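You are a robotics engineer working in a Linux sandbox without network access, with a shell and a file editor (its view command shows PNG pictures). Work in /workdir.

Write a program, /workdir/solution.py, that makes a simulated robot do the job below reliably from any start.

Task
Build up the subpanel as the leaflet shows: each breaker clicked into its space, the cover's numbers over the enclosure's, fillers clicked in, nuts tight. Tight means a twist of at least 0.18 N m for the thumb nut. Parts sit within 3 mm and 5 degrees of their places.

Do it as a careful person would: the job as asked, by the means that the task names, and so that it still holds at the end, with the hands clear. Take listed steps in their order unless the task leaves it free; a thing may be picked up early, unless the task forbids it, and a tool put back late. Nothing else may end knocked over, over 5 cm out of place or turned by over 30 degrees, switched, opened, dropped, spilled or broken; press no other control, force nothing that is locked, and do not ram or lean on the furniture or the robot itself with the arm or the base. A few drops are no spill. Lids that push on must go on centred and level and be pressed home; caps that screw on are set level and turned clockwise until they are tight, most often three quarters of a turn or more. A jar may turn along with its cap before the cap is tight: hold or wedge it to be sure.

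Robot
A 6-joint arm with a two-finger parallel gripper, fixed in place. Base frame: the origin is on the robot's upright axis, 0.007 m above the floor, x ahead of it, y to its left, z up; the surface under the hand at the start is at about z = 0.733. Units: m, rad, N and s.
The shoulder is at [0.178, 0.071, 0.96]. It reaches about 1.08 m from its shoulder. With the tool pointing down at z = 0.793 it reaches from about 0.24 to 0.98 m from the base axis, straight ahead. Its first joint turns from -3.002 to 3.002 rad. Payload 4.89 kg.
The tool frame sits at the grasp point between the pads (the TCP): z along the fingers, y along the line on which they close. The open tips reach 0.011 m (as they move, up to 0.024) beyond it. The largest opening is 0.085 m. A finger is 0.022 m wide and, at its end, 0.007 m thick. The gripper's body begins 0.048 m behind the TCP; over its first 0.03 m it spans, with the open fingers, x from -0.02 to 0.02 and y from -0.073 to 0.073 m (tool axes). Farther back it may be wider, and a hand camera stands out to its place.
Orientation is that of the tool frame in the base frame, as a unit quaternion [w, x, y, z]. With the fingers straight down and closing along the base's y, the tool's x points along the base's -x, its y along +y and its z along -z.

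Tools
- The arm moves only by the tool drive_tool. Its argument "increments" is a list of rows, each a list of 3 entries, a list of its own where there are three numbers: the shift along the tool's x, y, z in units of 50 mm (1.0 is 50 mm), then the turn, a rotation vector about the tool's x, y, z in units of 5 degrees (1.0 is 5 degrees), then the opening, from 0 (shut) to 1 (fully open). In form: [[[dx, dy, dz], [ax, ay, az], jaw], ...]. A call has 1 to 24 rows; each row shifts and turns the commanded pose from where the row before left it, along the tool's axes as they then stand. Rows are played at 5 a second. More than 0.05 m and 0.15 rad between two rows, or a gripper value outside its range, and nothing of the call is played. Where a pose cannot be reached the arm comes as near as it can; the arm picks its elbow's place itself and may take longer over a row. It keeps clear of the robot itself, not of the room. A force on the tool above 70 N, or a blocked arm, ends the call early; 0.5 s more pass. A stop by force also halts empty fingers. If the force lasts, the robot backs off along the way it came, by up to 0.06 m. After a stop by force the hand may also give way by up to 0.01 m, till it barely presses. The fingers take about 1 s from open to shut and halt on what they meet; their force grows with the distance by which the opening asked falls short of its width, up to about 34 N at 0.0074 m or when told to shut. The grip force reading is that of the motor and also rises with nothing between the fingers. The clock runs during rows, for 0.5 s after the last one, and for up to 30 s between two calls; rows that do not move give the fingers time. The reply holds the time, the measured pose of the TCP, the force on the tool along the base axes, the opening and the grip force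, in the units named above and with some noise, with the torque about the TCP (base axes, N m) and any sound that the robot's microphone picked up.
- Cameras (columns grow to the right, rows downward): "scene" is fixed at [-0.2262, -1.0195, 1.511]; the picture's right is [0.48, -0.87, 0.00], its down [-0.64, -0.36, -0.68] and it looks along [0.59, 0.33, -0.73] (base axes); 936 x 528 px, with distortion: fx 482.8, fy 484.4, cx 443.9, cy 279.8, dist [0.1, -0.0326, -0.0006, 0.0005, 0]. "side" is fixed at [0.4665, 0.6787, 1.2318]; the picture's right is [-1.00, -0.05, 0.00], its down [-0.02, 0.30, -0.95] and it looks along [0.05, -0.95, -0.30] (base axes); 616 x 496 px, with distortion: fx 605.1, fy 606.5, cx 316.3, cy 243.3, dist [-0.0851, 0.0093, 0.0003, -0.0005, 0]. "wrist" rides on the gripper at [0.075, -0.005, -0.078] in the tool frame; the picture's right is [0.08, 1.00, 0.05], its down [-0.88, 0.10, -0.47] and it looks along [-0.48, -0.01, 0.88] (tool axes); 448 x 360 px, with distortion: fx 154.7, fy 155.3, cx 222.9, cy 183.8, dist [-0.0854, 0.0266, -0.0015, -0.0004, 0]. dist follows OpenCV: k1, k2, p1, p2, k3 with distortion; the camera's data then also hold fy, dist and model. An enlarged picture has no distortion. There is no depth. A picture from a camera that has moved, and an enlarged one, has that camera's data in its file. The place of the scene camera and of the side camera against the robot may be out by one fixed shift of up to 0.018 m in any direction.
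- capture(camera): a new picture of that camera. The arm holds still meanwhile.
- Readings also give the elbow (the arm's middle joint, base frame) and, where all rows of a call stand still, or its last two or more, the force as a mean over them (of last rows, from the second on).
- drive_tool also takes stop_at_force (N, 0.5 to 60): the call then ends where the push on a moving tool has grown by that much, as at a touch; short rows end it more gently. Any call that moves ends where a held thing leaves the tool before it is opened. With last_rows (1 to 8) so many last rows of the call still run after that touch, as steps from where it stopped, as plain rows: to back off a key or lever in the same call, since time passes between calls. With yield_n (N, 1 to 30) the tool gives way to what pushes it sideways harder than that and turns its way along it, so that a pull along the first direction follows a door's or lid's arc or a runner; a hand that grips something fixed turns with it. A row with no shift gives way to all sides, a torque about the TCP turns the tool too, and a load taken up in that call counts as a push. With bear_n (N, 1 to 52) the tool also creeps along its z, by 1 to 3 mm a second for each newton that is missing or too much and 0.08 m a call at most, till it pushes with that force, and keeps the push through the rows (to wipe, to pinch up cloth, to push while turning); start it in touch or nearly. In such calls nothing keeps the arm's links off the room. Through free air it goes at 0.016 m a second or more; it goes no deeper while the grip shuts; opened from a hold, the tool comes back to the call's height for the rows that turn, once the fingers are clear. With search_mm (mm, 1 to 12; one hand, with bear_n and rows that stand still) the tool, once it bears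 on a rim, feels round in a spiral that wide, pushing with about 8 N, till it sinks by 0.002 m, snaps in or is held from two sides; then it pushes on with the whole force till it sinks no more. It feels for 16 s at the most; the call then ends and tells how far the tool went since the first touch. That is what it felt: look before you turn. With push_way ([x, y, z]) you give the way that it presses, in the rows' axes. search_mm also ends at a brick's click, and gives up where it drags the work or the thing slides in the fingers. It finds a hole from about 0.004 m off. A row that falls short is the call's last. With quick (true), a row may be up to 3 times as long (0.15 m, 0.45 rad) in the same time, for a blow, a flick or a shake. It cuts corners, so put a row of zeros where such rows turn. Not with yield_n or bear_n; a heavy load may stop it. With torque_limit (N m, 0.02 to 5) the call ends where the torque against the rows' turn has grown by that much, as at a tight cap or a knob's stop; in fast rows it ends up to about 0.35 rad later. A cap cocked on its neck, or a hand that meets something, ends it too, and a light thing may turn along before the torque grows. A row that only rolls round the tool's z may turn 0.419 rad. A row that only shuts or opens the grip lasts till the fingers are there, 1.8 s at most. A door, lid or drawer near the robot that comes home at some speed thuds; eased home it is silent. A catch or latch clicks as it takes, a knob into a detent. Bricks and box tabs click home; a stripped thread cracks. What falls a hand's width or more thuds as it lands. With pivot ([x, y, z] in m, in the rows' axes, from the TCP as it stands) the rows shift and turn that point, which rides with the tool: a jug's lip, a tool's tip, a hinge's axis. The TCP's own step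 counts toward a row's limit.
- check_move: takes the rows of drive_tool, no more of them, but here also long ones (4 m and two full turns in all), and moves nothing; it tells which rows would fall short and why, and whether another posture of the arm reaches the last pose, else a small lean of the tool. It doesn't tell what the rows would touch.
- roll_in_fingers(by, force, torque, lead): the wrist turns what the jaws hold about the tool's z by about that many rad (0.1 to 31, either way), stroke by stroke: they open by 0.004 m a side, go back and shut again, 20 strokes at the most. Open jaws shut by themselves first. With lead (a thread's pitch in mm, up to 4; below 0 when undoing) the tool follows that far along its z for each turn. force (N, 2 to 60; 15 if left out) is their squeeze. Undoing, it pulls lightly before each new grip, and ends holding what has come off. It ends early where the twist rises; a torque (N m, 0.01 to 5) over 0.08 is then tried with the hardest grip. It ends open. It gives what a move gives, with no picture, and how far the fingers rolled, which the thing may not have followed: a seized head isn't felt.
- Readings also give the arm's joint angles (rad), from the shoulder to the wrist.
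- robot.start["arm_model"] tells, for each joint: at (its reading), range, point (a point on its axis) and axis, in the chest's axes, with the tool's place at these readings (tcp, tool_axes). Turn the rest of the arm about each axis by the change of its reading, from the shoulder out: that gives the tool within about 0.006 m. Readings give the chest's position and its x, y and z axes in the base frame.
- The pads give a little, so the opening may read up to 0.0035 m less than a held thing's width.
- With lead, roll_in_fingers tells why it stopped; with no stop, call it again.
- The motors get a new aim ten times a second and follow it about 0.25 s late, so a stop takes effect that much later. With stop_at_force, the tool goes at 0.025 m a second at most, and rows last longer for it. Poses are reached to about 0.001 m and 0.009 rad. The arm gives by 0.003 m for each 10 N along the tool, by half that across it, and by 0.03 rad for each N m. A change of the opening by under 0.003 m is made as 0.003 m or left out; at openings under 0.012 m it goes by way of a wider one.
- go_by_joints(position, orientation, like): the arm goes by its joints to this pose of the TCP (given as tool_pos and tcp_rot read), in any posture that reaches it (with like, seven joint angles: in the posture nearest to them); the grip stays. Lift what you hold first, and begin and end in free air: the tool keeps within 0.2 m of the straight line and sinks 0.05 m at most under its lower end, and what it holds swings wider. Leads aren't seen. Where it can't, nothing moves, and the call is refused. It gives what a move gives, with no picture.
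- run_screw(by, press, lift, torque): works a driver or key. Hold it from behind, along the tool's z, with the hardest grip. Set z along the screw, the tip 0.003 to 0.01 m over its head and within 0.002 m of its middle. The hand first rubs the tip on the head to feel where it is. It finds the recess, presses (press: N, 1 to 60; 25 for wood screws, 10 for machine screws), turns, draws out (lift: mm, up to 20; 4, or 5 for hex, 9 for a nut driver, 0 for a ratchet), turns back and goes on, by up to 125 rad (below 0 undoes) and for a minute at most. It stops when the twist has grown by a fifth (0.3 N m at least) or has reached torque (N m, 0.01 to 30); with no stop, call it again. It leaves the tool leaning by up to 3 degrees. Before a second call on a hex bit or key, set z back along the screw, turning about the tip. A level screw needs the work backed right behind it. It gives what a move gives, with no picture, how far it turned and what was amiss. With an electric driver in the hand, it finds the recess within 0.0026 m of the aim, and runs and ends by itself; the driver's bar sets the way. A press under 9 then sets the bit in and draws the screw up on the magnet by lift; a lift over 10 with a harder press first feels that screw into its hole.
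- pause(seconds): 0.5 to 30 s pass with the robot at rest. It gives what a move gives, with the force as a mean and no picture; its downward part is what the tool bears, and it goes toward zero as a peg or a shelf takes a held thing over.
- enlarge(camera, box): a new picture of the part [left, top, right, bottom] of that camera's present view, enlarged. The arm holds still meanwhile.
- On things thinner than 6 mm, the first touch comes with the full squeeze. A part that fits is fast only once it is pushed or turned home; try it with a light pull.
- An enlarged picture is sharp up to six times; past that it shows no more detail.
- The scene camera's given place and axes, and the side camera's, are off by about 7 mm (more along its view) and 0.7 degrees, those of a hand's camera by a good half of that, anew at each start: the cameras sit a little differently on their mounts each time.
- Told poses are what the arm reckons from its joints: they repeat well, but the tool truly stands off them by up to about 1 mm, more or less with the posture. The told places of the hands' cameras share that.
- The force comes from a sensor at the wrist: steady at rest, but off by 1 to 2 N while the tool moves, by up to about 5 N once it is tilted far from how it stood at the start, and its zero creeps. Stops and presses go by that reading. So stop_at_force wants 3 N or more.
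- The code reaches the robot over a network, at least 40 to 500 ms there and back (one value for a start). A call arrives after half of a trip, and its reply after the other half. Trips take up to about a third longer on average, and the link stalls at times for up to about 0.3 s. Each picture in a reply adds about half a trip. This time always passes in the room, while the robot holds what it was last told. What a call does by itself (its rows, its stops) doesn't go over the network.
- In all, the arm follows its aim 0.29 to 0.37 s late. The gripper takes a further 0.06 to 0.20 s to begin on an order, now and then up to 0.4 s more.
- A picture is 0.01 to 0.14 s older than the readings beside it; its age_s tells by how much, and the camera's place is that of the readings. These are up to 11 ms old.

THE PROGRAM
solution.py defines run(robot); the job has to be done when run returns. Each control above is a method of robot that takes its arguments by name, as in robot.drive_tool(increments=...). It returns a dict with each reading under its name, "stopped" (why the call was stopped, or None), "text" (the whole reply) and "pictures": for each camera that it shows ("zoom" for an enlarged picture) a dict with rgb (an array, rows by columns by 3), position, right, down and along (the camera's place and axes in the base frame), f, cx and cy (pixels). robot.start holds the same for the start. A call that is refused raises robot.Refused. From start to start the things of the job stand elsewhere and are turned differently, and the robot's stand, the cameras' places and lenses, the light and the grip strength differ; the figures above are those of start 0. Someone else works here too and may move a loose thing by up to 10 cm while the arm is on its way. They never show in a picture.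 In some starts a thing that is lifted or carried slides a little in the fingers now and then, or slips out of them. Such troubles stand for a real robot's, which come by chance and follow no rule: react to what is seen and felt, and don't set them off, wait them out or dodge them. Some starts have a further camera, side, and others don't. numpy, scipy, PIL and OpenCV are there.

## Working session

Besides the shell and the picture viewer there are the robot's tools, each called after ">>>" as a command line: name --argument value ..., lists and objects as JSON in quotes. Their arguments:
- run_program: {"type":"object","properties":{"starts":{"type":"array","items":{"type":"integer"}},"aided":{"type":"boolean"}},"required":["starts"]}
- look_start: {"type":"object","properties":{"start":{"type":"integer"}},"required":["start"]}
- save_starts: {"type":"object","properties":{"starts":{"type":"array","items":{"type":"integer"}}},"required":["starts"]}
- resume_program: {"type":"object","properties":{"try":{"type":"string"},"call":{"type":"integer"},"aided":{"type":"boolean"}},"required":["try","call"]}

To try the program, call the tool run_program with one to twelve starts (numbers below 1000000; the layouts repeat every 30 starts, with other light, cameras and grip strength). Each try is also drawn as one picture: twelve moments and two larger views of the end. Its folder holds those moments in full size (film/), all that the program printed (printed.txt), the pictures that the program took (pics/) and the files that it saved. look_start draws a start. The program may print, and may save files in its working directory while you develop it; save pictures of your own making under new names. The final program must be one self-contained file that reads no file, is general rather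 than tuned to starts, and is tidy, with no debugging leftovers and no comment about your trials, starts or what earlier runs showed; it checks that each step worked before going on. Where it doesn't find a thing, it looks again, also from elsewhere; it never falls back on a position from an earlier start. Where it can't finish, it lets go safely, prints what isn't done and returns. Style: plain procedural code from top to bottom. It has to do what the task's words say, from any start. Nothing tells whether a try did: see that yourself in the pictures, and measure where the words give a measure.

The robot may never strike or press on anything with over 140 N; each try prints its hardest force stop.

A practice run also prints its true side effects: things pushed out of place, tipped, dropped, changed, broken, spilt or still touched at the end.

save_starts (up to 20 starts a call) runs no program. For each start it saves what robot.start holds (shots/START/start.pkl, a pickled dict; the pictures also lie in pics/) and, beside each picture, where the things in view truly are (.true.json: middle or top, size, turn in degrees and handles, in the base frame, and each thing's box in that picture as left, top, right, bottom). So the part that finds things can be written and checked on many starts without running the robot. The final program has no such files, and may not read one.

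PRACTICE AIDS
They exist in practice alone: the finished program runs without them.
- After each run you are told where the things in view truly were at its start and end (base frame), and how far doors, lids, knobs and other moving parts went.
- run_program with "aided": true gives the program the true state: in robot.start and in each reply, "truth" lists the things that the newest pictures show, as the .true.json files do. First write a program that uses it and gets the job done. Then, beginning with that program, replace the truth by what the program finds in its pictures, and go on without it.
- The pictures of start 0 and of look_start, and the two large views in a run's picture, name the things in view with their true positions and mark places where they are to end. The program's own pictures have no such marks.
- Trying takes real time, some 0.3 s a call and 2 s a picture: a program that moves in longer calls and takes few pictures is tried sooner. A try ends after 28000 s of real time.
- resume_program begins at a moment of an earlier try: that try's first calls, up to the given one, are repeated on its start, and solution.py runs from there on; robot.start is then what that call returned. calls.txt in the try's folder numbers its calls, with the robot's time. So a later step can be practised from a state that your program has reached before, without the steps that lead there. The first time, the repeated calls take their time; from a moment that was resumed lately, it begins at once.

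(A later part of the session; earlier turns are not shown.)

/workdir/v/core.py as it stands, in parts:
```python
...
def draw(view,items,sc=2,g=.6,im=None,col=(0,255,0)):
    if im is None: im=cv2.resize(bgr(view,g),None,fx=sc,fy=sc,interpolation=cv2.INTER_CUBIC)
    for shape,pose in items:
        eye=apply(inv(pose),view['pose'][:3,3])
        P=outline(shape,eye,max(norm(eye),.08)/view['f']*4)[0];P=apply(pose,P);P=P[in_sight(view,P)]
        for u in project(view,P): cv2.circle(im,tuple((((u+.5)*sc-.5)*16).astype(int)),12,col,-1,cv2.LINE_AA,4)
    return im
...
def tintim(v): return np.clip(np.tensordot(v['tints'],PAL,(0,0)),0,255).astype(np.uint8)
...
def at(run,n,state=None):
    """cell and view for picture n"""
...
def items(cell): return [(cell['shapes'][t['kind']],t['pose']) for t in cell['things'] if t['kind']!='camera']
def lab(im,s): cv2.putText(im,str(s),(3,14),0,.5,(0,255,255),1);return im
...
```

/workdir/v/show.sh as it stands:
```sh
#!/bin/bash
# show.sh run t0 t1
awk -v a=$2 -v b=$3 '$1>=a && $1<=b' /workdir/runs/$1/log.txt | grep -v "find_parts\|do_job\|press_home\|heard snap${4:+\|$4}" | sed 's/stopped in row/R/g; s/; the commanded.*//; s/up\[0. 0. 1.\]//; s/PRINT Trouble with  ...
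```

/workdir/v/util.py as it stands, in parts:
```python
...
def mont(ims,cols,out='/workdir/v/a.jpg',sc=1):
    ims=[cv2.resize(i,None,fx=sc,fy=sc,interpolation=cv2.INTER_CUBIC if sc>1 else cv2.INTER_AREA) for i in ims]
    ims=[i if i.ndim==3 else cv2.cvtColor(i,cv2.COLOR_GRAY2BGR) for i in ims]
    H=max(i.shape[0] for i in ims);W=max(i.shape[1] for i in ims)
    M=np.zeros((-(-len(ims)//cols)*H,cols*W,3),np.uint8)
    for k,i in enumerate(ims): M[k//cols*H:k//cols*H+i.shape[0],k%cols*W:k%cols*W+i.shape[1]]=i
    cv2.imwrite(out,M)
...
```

>>> run_program --starts '[60,61,62,63,64,65,66,68,69,70,71,73]'

```text
start 60: the program ran to its end; ended at 1930 s after 981 calls; force stops 1, the hardest at 83 N; side effects: none; picture: runs/023_start60/film.png
truly, at the start (base frame, m): subpanel enclosure middle [0.491, -0.728, 0.774], turned -134.0 degrees; subpanel cover middle [0.235, -0.96, 0.746], turned -52.0 degrees; green breaker middle [0.694, -0.475, 0.759], turned 61.0 degrees; red breaker middle [0.767, -0.535, 0.746], turned -156.0 degrees; red breaker middle [0.857, -0.418, 0.746], turned 112.0 degrees; blue breaker middle [0.734, -0.308, 0.746], turned 113.0 degrees; yellow breaker middle [0.66, -0.178, 0.746], turned 160.0 degrees; yellow breaker middle [0.559, -0.271, 0.746], turned 145.0 degrees; blue breaker middle [0.483, -0.436, 0.746], turned -64.0 degrees; red breaker middle [0.59, -0.537, 0.771], turned 60.0 degrees; blue breaker middle [0.431, -0.542, 0.746], turned 31.0 degrees; filler plate middle [0.175, -0.706, 0.743], turned -112.0 degrees; filler plate middle [0.315, -0.732, 0.743], turned 160.0 degrees; thumb nut middle [0.678, -0.364, 0.74], turned -6.0 degrees; thumb nut middle [0.251, -0.724, 0.74], turned 177.0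 degrees; thumb nut middle [0.244, -0.59, 0.74], turned -152.0 degrees
truly, at the end (base frame, m): subpanel enclosure middle [0.473, -0.69, 0.774], turned -145.0 degrees; subpanel cover middle [0.473, -0.691, 0.81], turned -145.0 degrees; green breaker middle [0.582, -0.614, 0.779], turned -145.0 degrees; red breaker middle [0.549, -0.637, 0.779], turned -145.0 degrees; red breaker middle [0.527, -0.652, 0.779], turned -145.0 degrees; blue breaker middle [0.397, -0.743, 0.779], turned -146.0 degrees; yellow breaker middle [0.462, -0.697, 0.779], turned -145.0 degrees; yellow breaker middle [0.484, -0.682, 0.779], turned -145.0 degrees; blue breaker middle [0.441, -0.712, 0.779], turned -145.0 degrees; red breaker middle [0.419, -0.727, 0.779], turned -145.0 degrees; blue breaker middle [0.506, -0.667, 0.779], turned -145.0 degrees; filler plate middle [0.354, -0.774, 0.805], turned -145.0 degrees; filler plate middle [0.376, -0.759, 0.805], turned -145.0 degrees; thumb nut middle [0.651, -0.642, 0.807], turned 79.0 degrees; thumb nut middle [0.366, -0.84, 0.807], turned -111.0 degrees; thumb nut middle [0.295, -0.738, 0.807], turned -51.0 degrees
The subpanel is built.

start 61: the program ran to its end; ended at 1212 s after 552 calls; force stops 0; side effects: none; picture: runs/023_start61/film.png
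truly, at the start (base frame, m): subpanel enclosure middle [0.721, -0.267, 0.781], turned -13.0 degrees; subpanel cover middle [0.643, -0.631, 0.753], turned -133.0 degrees; green breaker middle [0.936, 0.079, 0.766], turned -77.0 degrees; red breaker middle [0.707, -0.092, 0.754], turned 110.0 degrees; red breaker middle [0.631, 0.228, 0.754], turned 160.0 degrees; blue breaker middle [0.917, 0.244, 0.754], turned 49.0 degrees; yellow breaker middle [0.564, 0.076, 0.754], turned 45.0 degrees; yellow breaker middle [0.887, -0.115, 0.754], turned -87.0 degrees; blue breaker middle [0.728, 0.129, 0.754], turned 1.0 degrees; red breaker middle [0.622, 0.007, 0.754], turned 171.0 degrees; blue breaker middle [0.817, 0.124, 0.754], turned -136.0 degrees; filler plate middle [0.498, -0.263, 0.751], turned 166.0 degrees; filler plate middle [0.643, -0.406, 0.751], turned 21.0 degrees; thumb nut middle [0.568, -0.068, 0.748], turned 128.0 degrees; thumb nut middle [0.553, 0.198, 0.748], turned 174.0 degrees; thumb nut middle [0.732, 0.025, 0.748], turned -96.0 degrees
truly, at the end (base frame, m): subpanel enclosure middle [0.681, -0.267, 0.781], turned -14.0 degrees; subpanel cover middle [0.643, -0.631, 0.753], turned -133.0 degrees; green breaker middle [0.783, 0.053, 0.775], turned -4.0 degrees; red breaker middle [0.707, -0.092, 0.754], turned 110.0 degrees; red breaker middle [0.631, 0.228, 0.754], turned 160.0 degrees; blue breaker middle [0.917, 0.244, 0.754], turned 49.0 degrees; yellow breaker middle [0.564, 0.076, 0.754], turned 45.0 degrees; yellow breaker middle [0.887, -0.115, 0.754], turned -87.0 degrees; blue breaker middle [0.728, 0.129, 0.754], turned 0.0 degrees; red breaker middle [0.622, 0.007, 0.754], turned 171.0 degrees; blue breaker middle [0.817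, 0.127, 0.754], turned -135.0 degrees; filler plate middle [0.481, -0.259, 0.751], turned 166.0 degrees; filler plate middle [0.643, -0.406, 0.751], turned 21.0 degrees; thumb nut middle [0.568, -0.068, 0.748], turned 128.0 degrees; thumb nut middle [0.553, 0.198, 0.748], turned 174.0 degrees; thumb nut middle [0.732, 0.025, 0.748], turned -96.0 degrees
Not done: green, red, red, blue, yellow, yellow, blue, red, blue, cover, filler, filler, nut, nut, nut, nut

start 62: the program ran to its end; ended at 2140 s after 972 calls; force stops 0; side effects: none; picture: runs/023_start62/film.png
truly, at the start (base frame, m): subpanel enclosure middle [0.85, 0.056, 0.788], turned -82.0 degrees; subpanel cover middle [0.91, -0.321, 0.761], turned 83.0 degrees; green breaker middle [0.88, 0.431, 0.786], turned -68.0 degrees; red breaker middle [0.772, 0.291, 0.762], turned -133.0 degrees; red breaker middle [0.775, 0.414, 0.762], turned 118.0 degrees; blue breaker middle [0.811, 0.58, 0.762], turned -127.0 degrees; yellow breaker middle [0.66, 0.149, 0.762], turned -74.0 degrees; yellow breaker middle [0.701, 0.491, 0.762], turned 136.0 degrees; blue breaker middle [0.635, 0.267, 0.762], turned 89.0 degrees; red breaker middle [0.989, 0.127, 0.762], turned 97.0 degrees; blue breaker middle [0.607, 0.492, 0.762], turned -33.0 degrees; filler plate middle [0.653, -0.06, 0.759], turned 165.0 degrees; filler plate middle [0.632, 0.053, 0.759], turned 127.0 degrees; thumb nut middle [0.939, 0.261, 0.756], turned -80.0 degrees; thumb nut middle [0.642, 0.004, 0.756], turned 39.0 degrees; thumb nut middle [0.728, 0.069, 0.756], turned 65.0 degrees
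truly, at the end (base frame, m): subpanel enclosure middle [0.85, 0.056, 0.788], turned -82.0 degrees; subpanel cover middle [0.849, 0.055, 0.824], turned -83.0 degrees; green breaker middle [0.833, 0.183, 0.794], turned -82.0 degrees; red breaker middle [0.841, 0.119, 0.794], turned -83.0 degrees; red breaker middle [0.858, -0.008, 0.794], turned -83.0 degrees; blue breaker middle [0.862, -0.033, 0.794], turned -82.0 degrees; yellow breaker middle [0.848, 0.069, 0.794], turned -82.0 degrees; yellow breaker middle [0.851, 0.043, 0.794], turned -83.0 degrees; blue breaker middle [0.845, 0.094, 0.794], turned -83.0 degrees; red breaker middle [0.838, 0.145, 0.794], turned -82.0 degrees; blue breaker middle [0.855, 0.018, 0.794], turned -83.0 degrees; filler plate middle [0.868, -0.085, 0.819], turned 98.0 degrees; filler plate middle [0.864, -0.06, 0.819], turned 98.0 degrees; thumb nut middle [0.812, -0.119, 0.821], turned -137.0 degrees; thumb nut middle [0.932, -0.103, 0.821], turned 97.0 degrees; thumb nut middle [0.767, 0.215, 0.821], turned 149.0 degrees
The subpanel is built.

start 63: the program ran to its end; ended at 3042 s after 2051 calls; force stops 0; side effects: none; picture: runs/023_start63/film.png
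truly, at the start (base frame, m): subpanel enclosure middle [0.804, -0.018, 0.777], turned 98.0 degrees; subpanel cover middle [0.882, -0.415, 0.752], turned 56.0 degrees; green breaker middle [0.449, 0.455, 0.764], turned 2.0 degrees; red breaker middle [0.761, 0.414, 0.752], turned -170.0 degrees; red breaker middle [0.552, 0.273, 0.752], turned 29.0 degrees; blue breaker middle [0.558, 0.47, 0.752], turned 113.0 degrees; yellow breaker middle [0.595, 0.047, 0.752], turned 72.0 degrees; yellow breaker middle [0.687, 0.314, 0.752], turned 82.0 degrees; blue breaker middle [0.665, 0.53, 0.752], turned 123.0 degrees; red breaker middle [0.69, 0.208, 0.752], turned 134.0 degrees; blue breaker middle [0.566, 0.164, 0.752], turned -177.0 degrees; filler plate middle [0.532, -0.07, 0.75], turned -16.0 degrees; filler plate middle [0.641, -0.211, 0.75], turned -109.0 degrees; thumb nut middle [0.649, 0.402, 0.747], turned 104.0 degrees; thumb nut middle [0.829, 0.214, 0.747], turned 39.0 degrees; thumb nut middle [0.534, 0.382, 0.747], turned 128.0 degrees
truly, at the end (base frame, m): subpanel enclosure middle [0.803, -0.018, 0.777], turned 98.0 degrees; subpanel cover middle [0.804, -0.018, 0.81], turned 98.0 degrees; green breaker middle [0.82, -0.137, 0.783], turned 99.0 degrees; red breaker middle [0.811, -0.077, 0.783], turned 98.0 degrees; red breaker middle [0.794, 0.041, 0.783], turned 98.0 degrees; blue breaker middle [0.798, 0.018, 0.783], turned 99.0 degrees; yellow breaker middle [0.804, -0.03, 0.783], turned 98.0 degrees; yellow breaker middle [0.801, -0.006, 0.783], turned 98.0 degrees; blue breaker middle [0.791, 0.065, 0.783], turned 99.0 degrees; red breaker middle [0.815, -0.101, 0.783], turned 98.0 degrees; blue breaker middle [0.808, -0.054, 0.783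], turned 98.0 degrees; filler plate middle [0.785, 0.112, 0.806], turned -82.0 degrees; filler plate middle [0.788, 0.088, 0.806], turned -81.0 degrees; thumb nut middle [0.836, 0.146, 0.807], turned -94.0 degrees; thumb nut middle [0.724, 0.13, 0.807], turned -145.0 degrees; thumb nut middle [0.769, -0.182, 0.807], turned -115.0 degrees
The subpanel is built.

start 64: the program ran to its end; ended at 2264 s after 1049 calls; force stops 0; side effects: none; picture: runs/023_start64/film.png
truly, at the start (base frame, m): subpanel enclosure middle [0.59, 0.162, 0.776], turned -57.0 degrees; subpanel cover middle [0.764, -0.192, 0.748], turned 35.0 degrees; green breaker middle [0.549, 0.454, 0.761], turned -108.0 degrees; red breaker middle [0.64, 0.373, 0.748], turned 68.0 degrees; red breaker middle [0.417, 0.477, 0.748], turned 143.0 degrees; blue breaker middle [0.341, 0.242, 0.748], turned -2.0 degrees; yellow breaker middle [0.664, 0.575, 0.748], turned 133.0 degrees; yellow breaker middle [0.459, 0.372, 0.748], turned -6.0 degrees; blue breaker middle [0.263, 0.404, 0.748], turned 121.0 degrees; red breaker middle [0.22, 0.511, 0.748], turned 68.0 degrees; blue breaker middle [0.5, 0.557, 0.748], turned -11.0 degrees; filler plate middle [0.449, 0.046, 0.745], turned 68.0 degrees; filler plate middle [0.713, 0.214, 0.745], turned 38.0 degrees; thumb nut middle [0.674, -0.034, 0.742], turned 142.0 degrees; thumb nut middle [0.767, 0.231, 0.742], turned -175.0 degrees; thumb nut middle [0.491, -0.019, 0.742], turned 110.0 degrees
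truly, at the end (base frame, m): subpanel enclosure middle [0.59, 0.162, 0.776], turned -57.0 degrees; subpanel cover middle [0.591, 0.161, 0.813], turned -57.0 degrees; green breaker middle [0.518, 0.274, 0.782], turned -57.0 degrees; red breaker middle [0.54, 0.24, 0.782], turned -58.0 degrees; red breaker middle [0.554, 0.218, 0.782], turned -57.0 degrees; blue breaker middle [0.569, 0.196, 0.782], turned -57.0 degrees; yellow breaker middle [0.598, 0.151, 0.782], turned -57.0 degrees; yellow breaker middle [0.583, 0.173, 0.782], turned -57.0 degrees; blue breaker middle [0.641, 0.083, 0.782], turned -57.0 degrees; red breaker middle [0.626, 0.106, 0.782], turned -57.0 degrees; blue breaker middle [0.612, 0.128, 0.782], turned -57.0 degrees; filler plate middle [0.671, 0.037, 0.808], turned 123.0 degrees; filler plate middle [0.656, 0.06, 0.808], turned -57.0 degrees; thumb nut middle [0.738, 0.048, 0.81], turned -41.0 degrees; thumb nut middle [0.632, -0.02, 0.81], turned -133.0 degrees; thumb nut middle [0.442, 0.275, 0.81], turned -132.0 degrees
The subpanel is built.

start 65: the program ran to its end; ended at 1890 s after 827 calls; force stops 0; side effects: none; picture: runs/023_start65/film.png
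truly, at the start (base frame, m): subpanel enclosure middle [0.748, -0.122, 0.78], turned -86.0 degrees; subpanel cover middle [0.936, -0.475, 0.755], turned -11.0 degrees; green breaker middle [0.809, 0.161, 0.767], turned -103.0 degrees; red breaker middle [0.845, 0.305, 0.755], turned 62.0 degrees; red breaker middle [0.76, 0.376, 0.755], turned -130.0 degrees; blue breaker middle [0.876, 0.047, 0.755], turned 15.0 degrees; yellow breaker middle [0.518, 0.41, 0.755], turned -101.0 degrees; yellow breaker middle [0.705, 0.163, 0.755], turned 64.0 degrees; blue breaker middle [0.751, 0.258, 0.755], turned 121.0 degrees; red breaker middle [0.528, 0.208, 0.755], turned 113.0 degrees; blue breaker middle [0.645, 0.4, 0.755], turned -55.0 degrees; filler plate middle [0.607, 0.105, 0.753], turned -74.0 degrees; filler plate middle [0.531, 0.129, 0.753], turned 155.0 degrees; thumb nut middle [0.628, -0.006, 0.75], turned -145.0 degrees; thumb nut middle [0.727, -0.339, 0.75], turned 19.0 degrees; thumb nut middle [0.581, -0.294, 0.75], turned -121.0 degrees
truly, at the end (base frame, m): subpanel enclosure middle [0.747, -0.122, 0.78], turned -86.0 degrees; subpanel cover middle [0.746, -0.122, 0.814], turned -86.0 degrees; green breaker middle [0.738, -0.002, 0.786], turned -86.0 degrees; red breaker middle [0.742, -0.062, 0.786], turned -86.0 degrees; red breaker middle [0.751, -0.182, 0.786], turned -86.0 degrees; blue breaker middle [0.744, -0.086, 0.786], turned -86.0 degrees; yellow breaker middle [0.747, -0.134, 0.786], turned -86.0 degrees; yellow breaker middle [0.746, -0.11, 0.786], turned -86.0 degrees; blue breaker middle [0.749, -0.158, 0.786], turned -86.0 degrees; red breaker middle [0.74, -0.038, 0.786], turned -86.0 degrees; blue breaker middle [0.753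, -0.206, 0.786], turned -85.0 degrees; filler plate middle [0.754, -0.231, 0.809], turned -85.0 degrees; filler plate middle [0.756, -0.255, 0.809], turned 95.0 degrees; thumb nut middle [0.678, 0.032, 0.811], turned 179.0 degrees; thumb nut middle [0.792, 0.04, 0.811], turned 107.0 degrees; thumb nut middle [0.701, -0.284, 0.811], turned 26.0 degrees
The subpanel is built.

start 66: the program ran to its end; ended at 1877 s after 845 calls; force stops 0; side effects: none; picture: runs/023_start66/film.png
truly, at the start (base frame, m): subpanel enclosure middle [0.555, 0.389, 0.778], turned -39.0 degrees; subpanel cover middle [0.911, 0.185, 0.75], turned -123.0 degrees; green breaker middle [0.315, 0.745, 0.763], turned -56.0 degrees; red breaker middle [0.461, 0.763, 0.75], turned -67.0 degrees; red breaker middle [0.047, 0.621, 0.75], turned -114.0 degrees; blue breaker middle [0.318, 0.644, 0.775], turned -60.0 degrees; yellow breaker middle [0.138, 0.706, 0.75], turned 86.0 degrees; yellow breaker middle [0.309, 0.389, 0.75], turned -31.0 degrees; blue breaker middle [0.239, 0.546, 0.75], turned -63.0 degrees; red breaker middle [0.374, 0.535, 0.75], turned -179.0 degrees; blue breaker middle [0.177, 0.457, 0.75], turned -58.0 degrees; filler plate middle [0.401, 0.317, 0.747], turned -116.0 degrees; filler plate middle [0.512, 0.23, 0.747], turned -106.0 degrees; thumb nut middle [0.451, 0.21, 0.744], turned 19.0 degrees; thumb nut middle [0.62, 0.172, 0.744], turned -136.0 degrees; thumb nut middle [0.794, 0.373, 0.744], turned 43.0 degrees
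truly, at the end (base frame, m): subpanel enclosure middle [0.555, 0.387, 0.778], turned -39.0 degrees; subpanel cover middle [0.555, 0.386, 0.814], turned -39.0 degrees; green breaker middle [0.452, 0.47, 0.784], turned -38.0 degrees; red breaker middle [0.503, 0.429, 0.784], turned -38.0 degrees; red breaker middle [0.607, 0.346, 0.784], turned -38.0 degrees; blue breaker middle [0.524, 0.412, 0.784], turned -39.0 degrees; yellow breaker middle [0.566, 0.379, 0.784], turned -39.0 degrees; yellow breaker middle [0.545, 0.396, 0.784], turned -39.0 degrees; blue breaker middle [0.586, 0.362, 0.784], turned -39.0 degrees; red breaker middle [0.483, 0.445, 0.784], turned -39.0 degrees; blue breaker middle [0.628, 0.329, 0.784], turned -39.0 degrees; filler plate middle [0.669, 0.295, 0.809], turned 141.0 degrees; filler plate middle [0.649, 0.311, 0.809], turned 141.0 degrees; thumb nut middle [0.38, 0.447, 0.811], turned -14.0 degrees; thumb nut middle [0.458, 0.545, 0.811], turned 43.0 degrees; thumb nut middle [0.652, 0.229, 0.811], turned 172.0 degrees
The subpanel is built.

start 68: the program ran to its end; ended at 2249 s after 1100 calls; force stops 0; side effects: none; picture: runs/023_start68/film.png
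truly, at the start (base frame, m): subpanel enclosure middle [0.828, 0.082, 0.776], turned -73.0 degrees; subpanel cover middle [0.964, -0.216, 0.748], turned 14.0 degrees; green breaker middle [0.642, 0.54, 0.762], turned -24.0 degrees; red breaker middle [0.734, 0.548, 0.749], turned 162.0 degrees; red breaker middle [0.529, 0.557, 0.749], turned -141.0 degrees; blue breaker middle [0.558, 0.439, 0.749], turned -62.0 degrees; yellow breaker middle [0.665, 0.423, 0.749], turned -154.0 degrees; yellow breaker middle [0.777, 0.34, 0.749], turned -14.0 degrees; blue breaker middle [0.864, 0.35, 0.749], turned -89.0 degrees; red breaker middle [0.864, 0.508, 0.749], turned -126.0 degrees; blue breaker middle [0.664, 0.047, 0.749], turned 89.0 degrees; filler plate middle [0.589, -0.046, 0.746], turned 25.0 degrees; filler plate middle [0.56, 0.251, 0.746], turned -82.0 degrees; thumb nut middle [0.6, 0.342, 0.743], turned 96.0 degrees; thumb nut middle [0.598, 0.206, 0.743], turned -102.0 degrees; thumb nut middle [0.687, -0.172, 0.743], turned -46.0 degrees
truly, at the end (base frame, m): subpanel enclosure middle [0.827, 0.081, 0.776], turned -73.0 degrees; subpanel cover middle [0.826, 0.08, 0.813], turned -73.0 degrees; green breaker middle [0.788, 0.207, 0.782], turned -73.0 degrees; red breaker middle [0.807, 0.144, 0.782], turned -73.0 degrees; red breaker middle [0.846, 0.018, 0.782], turned -73.0 degrees; blue breaker middle [0.854, -0.007, 0.782], turned -73.0 degrees; yellow breaker middle [0.83, 0.068, 0.782], turned -73.0 degrees; yellow breaker middle [0.823, 0.094, 0.782], turned -73.0 degrees; blue breaker middle [0.838, 0.043, 0.782], turned -73.0 degrees; red breaker middle [0.799, 0.169, 0.782], turned -73.0 degrees; blue breaker middle [0.815, 0.119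, 0.782], turned -73.0 degrees; filler plate middle [0.861, -0.033, 0.808], turned -73.0 degrees; filler plate middle [0.868, -0.058, 0.808], turned 107.0 degrees; thumb nut middle [0.835, 0.265, 0.81], turned 137.0 degrees; thumb nut middle [0.937, -0.066, 0.81], turned -78.0 degrees; thumb nut middle [0.818, -0.103, 0.81], turned 15.0 degrees
The subpanel is built.

start 69: the program ran to its end; ended at 2037 s after 941 calls; force stops 0; side effects: none; picture: runs/023_start69/film.png
truly, at the start (base frame, m): subpanel enclosure middle [0.725, 0.065, 0.78], turned 88.0 degrees; subpanel cover middle [0.739, -0.36, 0.754], turned 168.0 degrees; green breaker middle [0.917, 0.315, 0.767], turned -60.0 degrees; red breaker middle [0.659, 0.454, 0.755], turned -43.0 degrees; red breaker middle [0.868, 0.222, 0.755], turned 85.0 degrees; blue breaker middle [0.774, 0.338, 0.755], turned -175.0 degrees; yellow breaker middle [0.894, 0.102, 0.755], turned -29.0 degrees; yellow breaker middle [0.54, 0.311, 0.755], turned 130.0 degrees; blue breaker middle [0.543, 0.425, 0.755], turned -161.0 degrees; red breaker middle [0.679, 0.293, 0.755], turned -34.0 degrees; blue breaker middle [0.901, 0.447, 0.755], turned -164.0 degrees; filler plate middle [0.578, 0.022, 0.752], turned 147.0 degrees; filler plate middle [0.561, 0.165, 0.752], turned -39.0 degrees; thumb nut middle [0.641, -0.216, 0.75], turned 146.0 degrees; thumb nut middle [0.596, -0.126, 0.75], turned -120.0 degrees; thumb nut middle [0.59, -0.068, 0.75], turned 15.0 degrees
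truly, at the end (base frame, m): subpanel enclosure middle [0.724, 0.066, 0.78], turned 88.0 degrees; subpanel cover middle [0.723, 0.067, 0.814], turned 88.0 degrees; green breaker middle [0.72, -0.057, 0.786], turned 88.0 degrees; red breaker middle [0.725, 0.127, 0.786], turned 88.0 degrees; red breaker middle [0.722, 0.004, 0.786], turned 88.0 degrees; blue breaker middle [0.722, 0.029, 0.786], turned 88.0 degrees; yellow breaker middle [0.723, 0.053, 0.786], turned 88.0 degrees; yellow breaker middle [0.724, 0.078, 0.786], turned 88.0 degrees; blue breaker middle [0.726, 0.151, 0.786], turned 89.0 degrees; red breaker middle [0.721, -0.02, 0.786], turned 88.0 degrees; blue breaker middle [0.725, 0.102, 0.786], turned 88.0 degrees; filler plate middle [0.727, 0.177, 0.809], turned -92.0 degrees; filler plate middle [0.727, 0.201, 0.809], turned 88.0 degrees; thumb nut middle [0.661, -0.093, 0.811], turned 69.0 degrees; thumb nut middle [0.786, 0.225, 0.811], turned -175.0 degrees; thumb nut middle [0.776, -0.097, 0.811], turned -87.0 degrees
The subpanel is built.

start 70: the program ran to its end; ended at 2225 s after 1108 calls; force stops 0; side effects: none; picture: runs/023_start70/film.png
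truly, at the start (base frame, m): subpanel enclosure middle [0.912, -0.074, 0.775], turned 76.0 degrees; subpanel cover middle [0.881, -0.481, 0.749], turned -144.0 degrees; green breaker middle [0.837, 0.486, 0.762], turned -58.0 degrees; red breaker middle [0.6, 0.344, 0.75], turned -62.0 degrees; red breaker middle [0.668, 0.442, 0.75], turned -132.0 degrees; blue breaker middle [0.949, 0.15, 0.75], turned -42.0 degrees; yellow breaker middle [0.69, 0.149, 0.75], turned 142.0 degrees; yellow breaker middle [0.961, 0.265, 0.75], turned -66.0 degrees; blue breaker middle [0.706, 0.247, 0.75], turned -83.0 degrees; red breaker middle [0.845, 0.216, 0.75], turned -64.0 degrees; blue breaker middle [0.736, -0.041, 0.75], turned -52.0 degrees; filler plate middle [0.805, -0.295, 0.747], turned 30.0 degrees; filler plate middle [0.72, -0.301, 0.747], turned 65.0 degrees; thumb nut middle [0.603, 0.155, 0.744], turned 108.0 degrees; thumb nut middle [0.82, 0.144, 0.744], turned -80.0 degrees; thumb nut middle [0.614, -0.051, 0.744], turned -158.0 degrees
truly, at the end (base frame, m): subpanel enclosure middle [0.871, -0.07, 0.775], turned 84.0 degrees; subpanel cover middle [0.87, -0.07, 0.809], turned 85.0 degrees; green breaker middle [0.859, -0.193, 0.781], turned 85.0 degrees; red breaker middle [0.865, -0.131, 0.781], turned 85.0 degrees; red breaker middle [0.877, -0.009, 0.781], turned 84.0 degrees; blue breaker middle [0.874, -0.033, 0.781], turned 84.0 degrees; yellow breaker middle [0.87, -0.082, 0.781], turned 85.0 degrees; yellow breaker middle [0.872, -0.058, 0.781], turned 85.0 degrees; blue breaker middle [0.879, 0.016, 0.781], turned 84.0 degrees; red breaker middle [0.862, -0.156, 0.781], turned 84.0 degrees; blue breaker middle [0.867, -0.107, 0.781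], turned 84.0 degrees; filler plate middle [0.881, 0.04, 0.805], turned 84.0 degrees; filler plate middle [0.883, 0.065, 0.805], turned -96.0 degrees; thumb nut middle [0.797, -0.226, 0.807], turned -68.0 degrees; thumb nut middle [0.913, -0.237, 0.807], turned -132.0 degrees; thumb nut middle [0.828, 0.097, 0.807], turned 58.0 degrees
The subpanel is built.

start 71: the program ran to its end; ended at 2411 s after 1040 calls; force stops 0; side effects: none; picture: runs/023_start71/film.png
truly, at the start (base frame, m): subpanel enclosure middle [0.744, -0.29, 0.784], turned -95.0 degrees; subpanel cover middle [0.716, -0.65, 0.756], turned -10.0 degrees; green breaker middle [0.684, 0.085, 0.77], turned 60.0 degrees; red breaker middle [0.934, 0.116, 0.757], turned -107.0 degrees; red breaker middle [0.562, -0.09, 0.757], turned -168.0 degrees; blue breaker middle [0.598, 0.041, 0.757], turned 55.0 degrees; yellow breaker middle [0.729, -0.035, 0.757], turned -32.0 degrees; yellow breaker middle [0.788, 0.237, 0.757], turned 33.0 degrees; blue breaker middle [0.504, 0.158, 0.757], turned 164.0 degrees; red breaker middle [0.603, 0.221, 0.757], turned -74.0 degrees; blue breaker middle [0.817, 0.042, 0.757], turned 46.0 degrees; filler plate middle [0.475, -0.105, 0.754], turned -2.0 degrees; filler plate middle [0.52, -0.305, 0.754], turned -33.0 degrees; thumb nut middle [0.54, -0.207, 0.751], turned -19.0 degrees; thumb nut middle [0.507, -0.234, 0.751], turned 122.0 degrees; thumb nut middle [0.574, -0.187, 0.751], turned -32.0 degrees
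truly, at the end (base frame, m): subpanel enclosure middle [0.742, -0.29, 0.784], turned -96.0 degrees; subpanel cover middle [0.742, -0.291, 0.819], turned -96.0 degrees; green breaker middle [0.756, -0.162, 0.79], turned -96.0 degrees; red breaker middle [0.749, -0.226, 0.79], turned -96.0 degrees; red breaker middle [0.752, -0.2, 0.79], turned -96.0 degrees; blue breaker middle [0.738, -0.329, 0.79], turned -96.0 degrees; yellow breaker middle [0.744, -0.277, 0.79], turned -97.0 degrees; yellow breaker middle [0.741, -0.303, 0.79], turned -96.0 degrees; blue breaker middle [0.733, -0.38, 0.79], turned -96.0 degrees; red breaker middle [0.735, -0.355, 0.79], turned -96.0 degrees; blue breaker middle [0.746, -0.252, 0.79], turned -96.0 degrees; filler plate middle [0.727, -0.432, 0.814], turned 84.0 degrees; filler plate middle [0.729, -0.407, 0.814], turned -96.0 degrees; thumb nut middle [0.785, -0.466, 0.816], turned -168.0 degrees; thumb nut middle [0.663, -0.453, 0.816], turned -22.0 degrees; thumb nut middle [0.699, -0.115, 0.816], turned -142.0 degrees
The subpanel is built.

start 73: the program ran to its end; ended at 2516 s after 1151 calls; force stops 0; side effects: none; picture: runs/023_start73/film.png
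truly, at the start (base frame, m): subpanel enclosure middle [0.792, 0.032, 0.784], turned -83.0 degrees; subpanel cover middle [0.92, -0.295, 0.757], turned 14.0 degrees; green breaker middle [0.893, 0.274, 0.77], turned -131.0 degrees; red breaker middle [0.659, 0.602, 0.758], turned 96.0 degrees; red breaker middle [0.641, 0.259, 0.758], turned 169.0 degrees; blue breaker middle [0.95, 0.079, 0.758], turned -87.0 degrees; yellow breaker middle [0.761, 0.35, 0.758], turned 34.0 degrees; yellow breaker middle [0.514, 0.508, 0.758], turned 5.0 degrees; blue breaker middle [0.876, 0.382, 0.758], turned -140.0 degrees; red breaker middle [0.84, 0.571, 0.758], turned 165.0 degrees; blue breaker middle [0.959, 0.516, 0.758], turned 175.0 degrees; filler plate middle [0.621, 0.189, 0.756], turned 99.0 degrees; filler plate middle [0.612, 0.092, 0.756], turned -29.0 degrees; thumb nut middle [0.519, 0.351, 0.753], turned -77.0 degrees; thumb nut middle [0.643, 0.436, 0.753], turned -145.0 degrees; thumb nut middle [0.646, -0.011, 0.753], turned -16.0 degrees
truly, at the end (base frame, m): subpanel enclosure middle [0.793, 0.032, 0.784], turned -83.0 degrees; subpanel cover middle [0.794, 0.031, 0.818], turned -83.0 degrees; green breaker middle [0.777, 0.154, 0.789], turned -83.0 degrees; red breaker middle [0.801, -0.03, 0.789], turned -83.0 degrees; red breaker middle [0.782, 0.117, 0.789], turned -83.0 degrees; blue breaker middle [0.788, 0.068, 0.789], turned -83.0 degrees; yellow breaker middle [0.791, 0.044, 0.789], turned -83.0 degrees; yellow breaker middle [0.794, 0.019, 0.789], turned -83.0 degrees; blue breaker middle [0.797, -0.005, 0.789], turned -83.0 degrees; red breaker middle [0.785, 0.093, 0.789], turned -83.0 degrees; blue breaker middle [0.804, -0.054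, 0.789], turned -83.0 degrees; filler plate middle [0.811, -0.104, 0.813], turned 98.0 degrees; filler plate middle [0.808, -0.079, 0.813], turned -83.0 degrees; thumb nut middle [0.83, 0.2, 0.815], turned 142.0 degrees; thumb nut middle [0.755, -0.137, 0.815], turned 46.0 degrees; thumb nut middle [0.715, 0.185, 0.815], turned -112.0 degrees
The subpanel is built.
```

```bash
cd /workdir && for r in runs/023_*; do echo "== ${r#runs/023_}: $(grep -h "PRINT Trouble" $r/log.txt | sed 's/PRINT Trouble with the//; s/  */ /g' | cut -c1-48 | tr '\n' ';')"; done; echo; v/show.sh 023_start61 120 520 | head -40; grep -h "stopped [^N]" runs/023_*/log.txt | cut -c1-200; grep -h "heard" runs/023_*/log.txt | grep -v "heard snap\|heard None" | cut -c1-80 | head -20
```

```text
== start60:  603 blue: it is stuck; 922 cover: the hand did not arrive (stopped in ;
== start61:  208 green: the hand did not arrive (stopped in ; 340 green: no way to grip it was found; 476 green: it is not where it was seen before; 617 green: it is not where it was seen before; 797 green: it is not where it was seen before; 1002 green: it is not where it was seen before; 1204 green: it is not where it was seen before;
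== start62: 
== start63:  1027 filler: it would not go into its seat;
== start64:  271 red: the hand did not arrive (stopped in ro;
== start65: 
== start66: 
== start68:  155 green: it is stuck; 987 blue: it is stuck; 1074 blue: it met something above its seat;
== start69: 
== start70:  435 blue: it is stuck; 1004 cover: the hand did not arrive (stopped in;
== start71:  282 red: the hand did not arrive (stopped in ro; 632 yellow: the hand did not arrive (stopped in; 2085 nut: the hand did not arrive (stopped in r;
== start73:  137 green: the fingers missed it; 1219 filler: it would not go into its seat;

 128 locate v23 green 0.018 sh 0.83 sc 0.86 [-0. 5. 1.4] [8.8 0. 0. ]
 141 close_on v23 green [912.5 52.1 767. ] h-132.1 up[1. 0. 0.] w73 z[-1. 0. -0.] gap 73.6
 152 touch_down v23 0.5 [-0.7 -0.3 0.7]
 157 put_down v23 [922.5 49.5 767. ] h-90.0 up[1. 0. 0.]
 159 locate v24 green 0.018 sh 0.72 sc 0.83 [ 0. 1.2 -1.5] [0.2 0. 0. ]
 172 close_on v24 green [923.7 48. 767. ] h-89.8 up[1. 0. 0.] w41 z[-0.9 0. -0.5] gap 40.8
 185 touch_down v24 3.9 [-0.2 -2.1 -3.2]
 189 put_down v24 [923.5 70. 741.8] h-180.0 
 192 locate v25 green 0.018 sh 0.94 sc 0.78 [-18.5 0.2 0. ] [ 0. 0. -2.4]
 203 close_on v25 green [942.1 69.9 741.8] h-182.4 w41 z[ 0. 0. -1.] gap 40.8
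 206 call 84 heard thud stopped R 9: the held thing left the tool
 208 !! green: the hand did not arrive (R 9: the held thing left the tool
 257 panel v37 enclosure sh 0.88 [ 722.8 -267.3 741.8] h-12.6 
 302 locate v46 green 0.018 sh 0.52 sc 0.53 [-33.9 -36.7 39.2] [-13.3 69.2 57.9]
 302 locate v47 green 0.1 sh 0.74 sc 0.56 [-0.8 0.7 0.8] [ 0. 0.3 -0.3]
 302 locate v48 green 0.018 sh 0.59 sc 0.46 [ 4.8 -1.3 -1.4] [ 0. -2.8 2.5]
 322 close_on v48 enclosure [ 722.8 -267.3 741.8] h-12.6 w2 z[ 0. 0. -1.] gap 3.2
 331 slide v48 [ 677.8 -267.3 741.8] h-12.6 
 340 panel v49 enclosure sh 0.92 [ 680.8 -267.2 741.8] h-14.1 
 340 make_room v49 c145
 340 !! green: no way to grip it was found
 391 panel v61 enclosure sh 0.92 [ 680.7 -267.6 741.8] h-14.0 
 434 fit_freely v69 filler 19 [ 472.7 -275.6 747.8] [71. 64.7 64.7 71. ]
 467 fit_freely v77 filler 8 [ 480.5 -258.3 753.3] [50.5 35.7 35.7 50.5]
 467 as_it_lies v77 filler False [-196.3 -39.7 0. ] h0.2 up[-0. 0. 1.]
 476 locate v78 green 0.018 sh 0.16 sc 0.41 [ 0. 3.5 -0. ] [-4.4 -0. 0. ]
 476 locate v79 green 0.1 sh 0.21 sc 0.29 [0. 1.3 1.2] [-1. -0. 0.]
 476 locate v80 green 0.018 sh 0.20 sc 0.31 [-11.4 -17.8 -4.4] [ -4.9 -4.9 -89.9]
 476 !! green: it is not where it was seen before
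  599   call 339 heard None stopped stopped in row 1: the force on the tool passed its limit at 83 N (the readings are from after the stop); the commanded pose is now the measured one
  920   call 519 heard None stopped stopped in row 5: the held thing left the tool; the commanded pose is now the measured one
  922 PRINT Trouble with the cover: the hand did not arrive (stopped in row 5: the held thing left the tool; the commanded pose is now the measured one)
  206   call 84 heard thud stopped stopped in row 9: the held thing left the tool; the commanded pose is now the measured one
  208 PRINT Trouble with the green: the hand did not arrive (stopped in row 9: the held thing left the tool; the commanded pose is now the measured one)
  269   call 128 heard None stopped stopped in row 7: the held thing left the tool; the commanded pose is now the measured one
  271 PRINT Trouble with the red: the hand did not arrive (stopped in row 7: the held thing left the tool; the commanded pose is now the measured one)
  182   call 77 heard snap stopped stopped in row 16: the force on the tool changed by as much as was asked; the commanded pose now lies on the row's line, as far along as the tool got
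  261   call 114 heard snap stopped stopped in row 16: the force on the tool changed by as much as was asked; the commanded pose now lies on the row's line, as far along as the tool got
  353   call 155 heard snap stopped stopped in row 17: the force on the tool changed by as much as was asked; the commanded pose now lies on the row's line, as far along as the tool got
  464   call 209 heard snap stopped stopped in row 16: the force on the tool changed by as much as was asked; the commanded pose now lies on the row's line, as far along as the tool got
  538   call 247 heard snap stopped stopped in row 16: the force on the tool changed by as much as was asked; the commanded pose now lies on the row's line, as far along as the tool got
  618   call 287 heard snap stopped stopped in row 15: the force on the tool changed by as much as was asked; the commanded pose now lies on the row's line, as far along as the tool got
  712   call 329 heard snap stopped stopped in row 15: the force on the tool changed by as much as was asked; the commanded pose now lies on the row's line, as far along as the tool got
  828   call 382 heard snap stopped stopped in row 15: the force on the tool changed by as much as was asked; the commanded pose now lies on the row's line, as far along as the tool got
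  906   call 419 heard snap stopped stopped in row 15: the force on the tool changed by as much as was asked; the commanded pose now lies on the row's line, as far along as the tool got
  406   call 190 heard snap stopped stopped in row 16: the force on the tool changed by as much as was asked; the commanded pose now lies on the row's line, as far along as the tool got
  662   call 315 heard snap stopped stopped in row 16: the force on the tool changed by as much as was asked; the commanded pose now lies on the row's line, as far along as the tool got
  741   call 353 heard snap stopped stopped in row 17: the force on the tool changed by as much as was asked; the commanded pose now lies on the row's line, as far along as the tool got
 1003   call 562 heard None stopped stopped in row 3: the held thing left the tool; the commanded pose is now the measured one
 1004 PRINT Trouble with the cover: the hand did not arrive (stopped in row 3: the held thing left the tool; the commanded pose is now the measured one)
  173   call 77 heard snap stopped stopped in row 17: the force on the tool changed by as much as was asked; the commanded pose now lies on the row's line, as far along as the tool got
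  248   call 116 heard snap stopped stopped in row 17: the force on the tool changed by as much as was asked; the commanded pose now lies on the row's line, as far along as the tool got
  280   call 133 heard None stopped stopped in row 6: the held thing left the tool; the commanded pose is now the measured one
  282 PRINT Trouble with the red: the hand did not arrive (stopped in row 6: the held thing left the tool; the commanded pose is now the measured one)
  420   call 196 heard snap stopped stopped in row 17: the force on the tool changed by as much as was asked; the commanded pose now lies on the row's line, as far along as the tool got
  525   call 248 heard snap stopped stopped in row 17: the force on the tool changed by as much as was asked; the commanded pose now lies on the row's line, as far along as the tool got
  630   call 295 heard thud stopped stopped in row 6: the held thing left the tool; the commanded pose is now the measured one
  632 PRINT Trouble with the yellow: the hand did not arrive (stopped in row 6: the held thing left the tool; the commanded pose is now the measured one)
  761   call 358 heard snap stopped stopped in row 16: the force on the tool changed by as much as was asked; the commanded pose now lies on the row's line, as far along as the tool got
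  876   call 413 heard snap stopped stopped in row 17: the force on the tool changed by as much as was asked; the commanded pose now lies on the row's line, as far along as the tool got
  954   call 452 heard snap stopped stopped in row 17: the force on the tool changed by as much as was asked; the commanded pose now lies on the row's line, as far along as the tool got
 1036   call 489 heard snap stopped stopped in row 17: the force on the tool changed by as much as was asked; the commanded pose now lies on the row's line, as far along as the tool got
 1123   call 529 heard snap stopped stopped in row 17: the force on the tool changed by as much as was asked; the commanded pose now lies on the row's line, as far along as the tool got
 1215   call 574 heard snap stopped stopped in row 10: the force on the tool changed by as much as was asked; the commanded pose now lies on the row's line, as far along as the tool got
 1255   call 597 heard snap stopped stopped in row 10: the force on the tool changed by as much as was asked; the commanded pose now lies on the row's line, as far along as the tool got
 2082   call 911 heard thud stopped stopped in row 10: the held thing left the tool; the commanded pose is now the measured one
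 2085 PRINT Trouble with the nut: the hand did not arrive (stopped in row 10: the held thing left the tool; the commanded pose is now the measured one)
  370   call 171 heard snap stopped stopped in row 16: the force on the tool changed by as much as was asked; the commanded pose now lies on the row's line, as far along as the tool got
  476   call 225 heard snap stopped stopped in row 17: the force on the tool changed by as much as was asked; the commanded pose now lies on the row's line, as far along as the tool got
  922   call 450 heard snap stopped stopped in row 17: the force on the tool changed by as much as was asked; the commanded pose now lies on the row's line, as far along as the tool got
  206   call 84 heard thud stopped stopped in row 9: the held thing left the too
  630   call 295 heard thud stopped stopped in row 6: the held thing left the to
 2082   call 911 heard thud stopped stopped in row 10: the held thing left the t
```

```bash
cd /workdir && m(){ awk -v a=$2 -v b=$3 '$2>=a && $2<=b' runs/$1/moves.txt | tr -s ' ' | sed 's/stopped in row/R/; s/; the comm.*//; s/T \[[^]]*\]//' | cut -c1-135; echo; }; declare -f m > v/m.sh; m 023_start60 594 603; m 023_start68 148 155; m 023_start68 980 987; m 023_start70 428 435; cd v; cat > t1.py <<'EOF'
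from core import *
run='023_start61'
ims=[]
for n,s in ((25,26),(28,46),(35,46),(46,46),(48,49),(78,78)):
    c,v=at(run,n,s)
    ims.append(lab(draw(v,items(c),sc=1),n))
for n in (25,48,78): ims.append(tintim(at(run,n)[1]))
mont(ims,3)
EOF
python3 t1.py; grep "find_parts\|fit_freely.*green" ../runs/023_start61/log.txt | cut -c1-150 | head
```

```text
335 594 settle [ 484.3 -436.1 756.8] F [0.1 0.3 1.1]  gap 85.2 
336 595 settle [ 483.6 -435. 755.7] F [0.3 0. 1.2]  gap 85.2 
337 597 set_gap [ 483.4 -435.2 756. ] F [ 0.2 -0.2 0.9]  gap 74.9 
338 599 pick_up [ 483.7 -434.9 785.5] F [-0.5 0.3 0.6]  gap 60.7 R 7: the held thing left the tool
339 600 pick_up [ 482.2 -439.1 783. ] F [-2. -0.1 4.2]  gap 0.0 R 1: the force on the tool passed its limit at 83 N (the readings are f
340 603 set_gap [ 482.8 -438.2 783.3] F [0.2 0.5 0.9]  gap 84.7 

67 148 settle [626.1 556.8 808. ] F [ 0. -0.2 0.5]  gap 58.0 
68 150 set_gap [626.1 556.7 808. ] F [ 0.3 0. -0.1]  gap 41.6 
69 152 pick_up [626. 556.9 838. ] F [ 0.1 -0.2 -0.1]  gap 7.1 R 7: the held thing left the tool
70 153 pick_up [627. 557.6 832.8] F [-9. -7.8 45.9]  gap 0.0 
71 155 set_gap [627.1 557.9 830. ] F [-0.6 -0.4 1.4]  gap 57.5 

522 980 settle [557.9 442.1 807.6] F [0.1 0.1 0.7]  gap 57.3 
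523 982 set_gap [557.9 442.1 807.8] F [0.1 0.2 0. ]  gap 41.6 
524 984 pick_up [557.9 441.9 834.2] F [ 0. -0.6 0.5]  gap 9.9 R 7: the held thing left the tool
525 985 pick_up [558.5 442.6 834.6] F [-9.2 -4. 57.1]  gap 0.0 
526 987 set_gap [558.8 442.8 834.2] F [-0.2 -0.4 0.5]  gap 58.0 

225 428 settle [735.7 -39.6 807.2] F [-0.8 0.3 -0.5]  gap 55.2 
226 430 set_gap [735.6 -39.6 807.2] F [-1.1 0.3 0.3]  gap 38.8 
227 432 pick_up [735.8 -39.8 831.4] F [0.2 0.1 0. ]  gap 15.6 R 6: the held thing left the tool
228 432 pick_up [736. -39.5 832.2] F [-14. 3.5 52.9]  gap 0.0 
229 435 set_gap [737.3 -39.8 832.3] F [-0.2 0.2 -0.6]  gap 55.2 

  104 find_parts v22 c46 g0.78 r0.84 r0.82 r0.80 b0.89 b0.88 b0.87 y0.88 y0.85 n0.92 n0.87 n0.86 n0.84 f0.91 f0.90
  257 find_parts v37 c112 r0.83 r0.81 r0.79 b0.89 b0.87 b0.86 y0.88 y0.86 n0.85 n0.85 n0.82 n0.81 f0.91 f0.90
  296 find_parts v45 c128 r0.83 r0.81 r0.79 b0.89 b0.87 b0.86 y0.88 y0.86 n0.85 n0.85 n0.82 n0.81 f0.91 f0.90 g0.52
  391 find_parts v61 c173 r0.85 r0.84 r0.82 b0.88 b0.88 b0.87 y0.88 y0.87 n0.87 n0.85 n0.82 n0.82 f0.92
  467 find_parts v77 c205 r0.85 r0.84 r0.82 b0.88 b0.88 b0.87 y0.88 y0.87 n0.87 n0.85 n0.82 n0.82 f0.92 g0.48
  531 find_parts v92 c238 r0.83 r0.82 r0.81 b0.89 b0.88 b0.87 y0.87 y0.86 n0.88 n0.83 n0.80 n0.77 f0.92
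  606 find_parts v108 c270 r0.83 r0.82 r0.81 b0.89 b0.88 b0.87 y0.87 y0.86 n0.88 n0.83 n0.80 n0.77 f0.92 g0.53
  670 find_parts v123 c302 r0.85 r0.83 r0.82 b0.89 b0.88 b0.87 y0.88 y0.85 n0.88 n0.88 n0.84 n0.81 f0.92
  782 find_parts v147 c350 r0.85 r0.83 r0.82 b0.89 b0.88 b0.87 y0.88 y0.85 n0.88 n0.88 n0.84 n0.81 f0.92 g0.53
  846 find_parts v162 c383 r0.83 r0.83 r0.82 b0.90 b0.88 b0.86 y0.86 y0.85 n0.90 n0.86 n0.76 n0.72 f0.92
```

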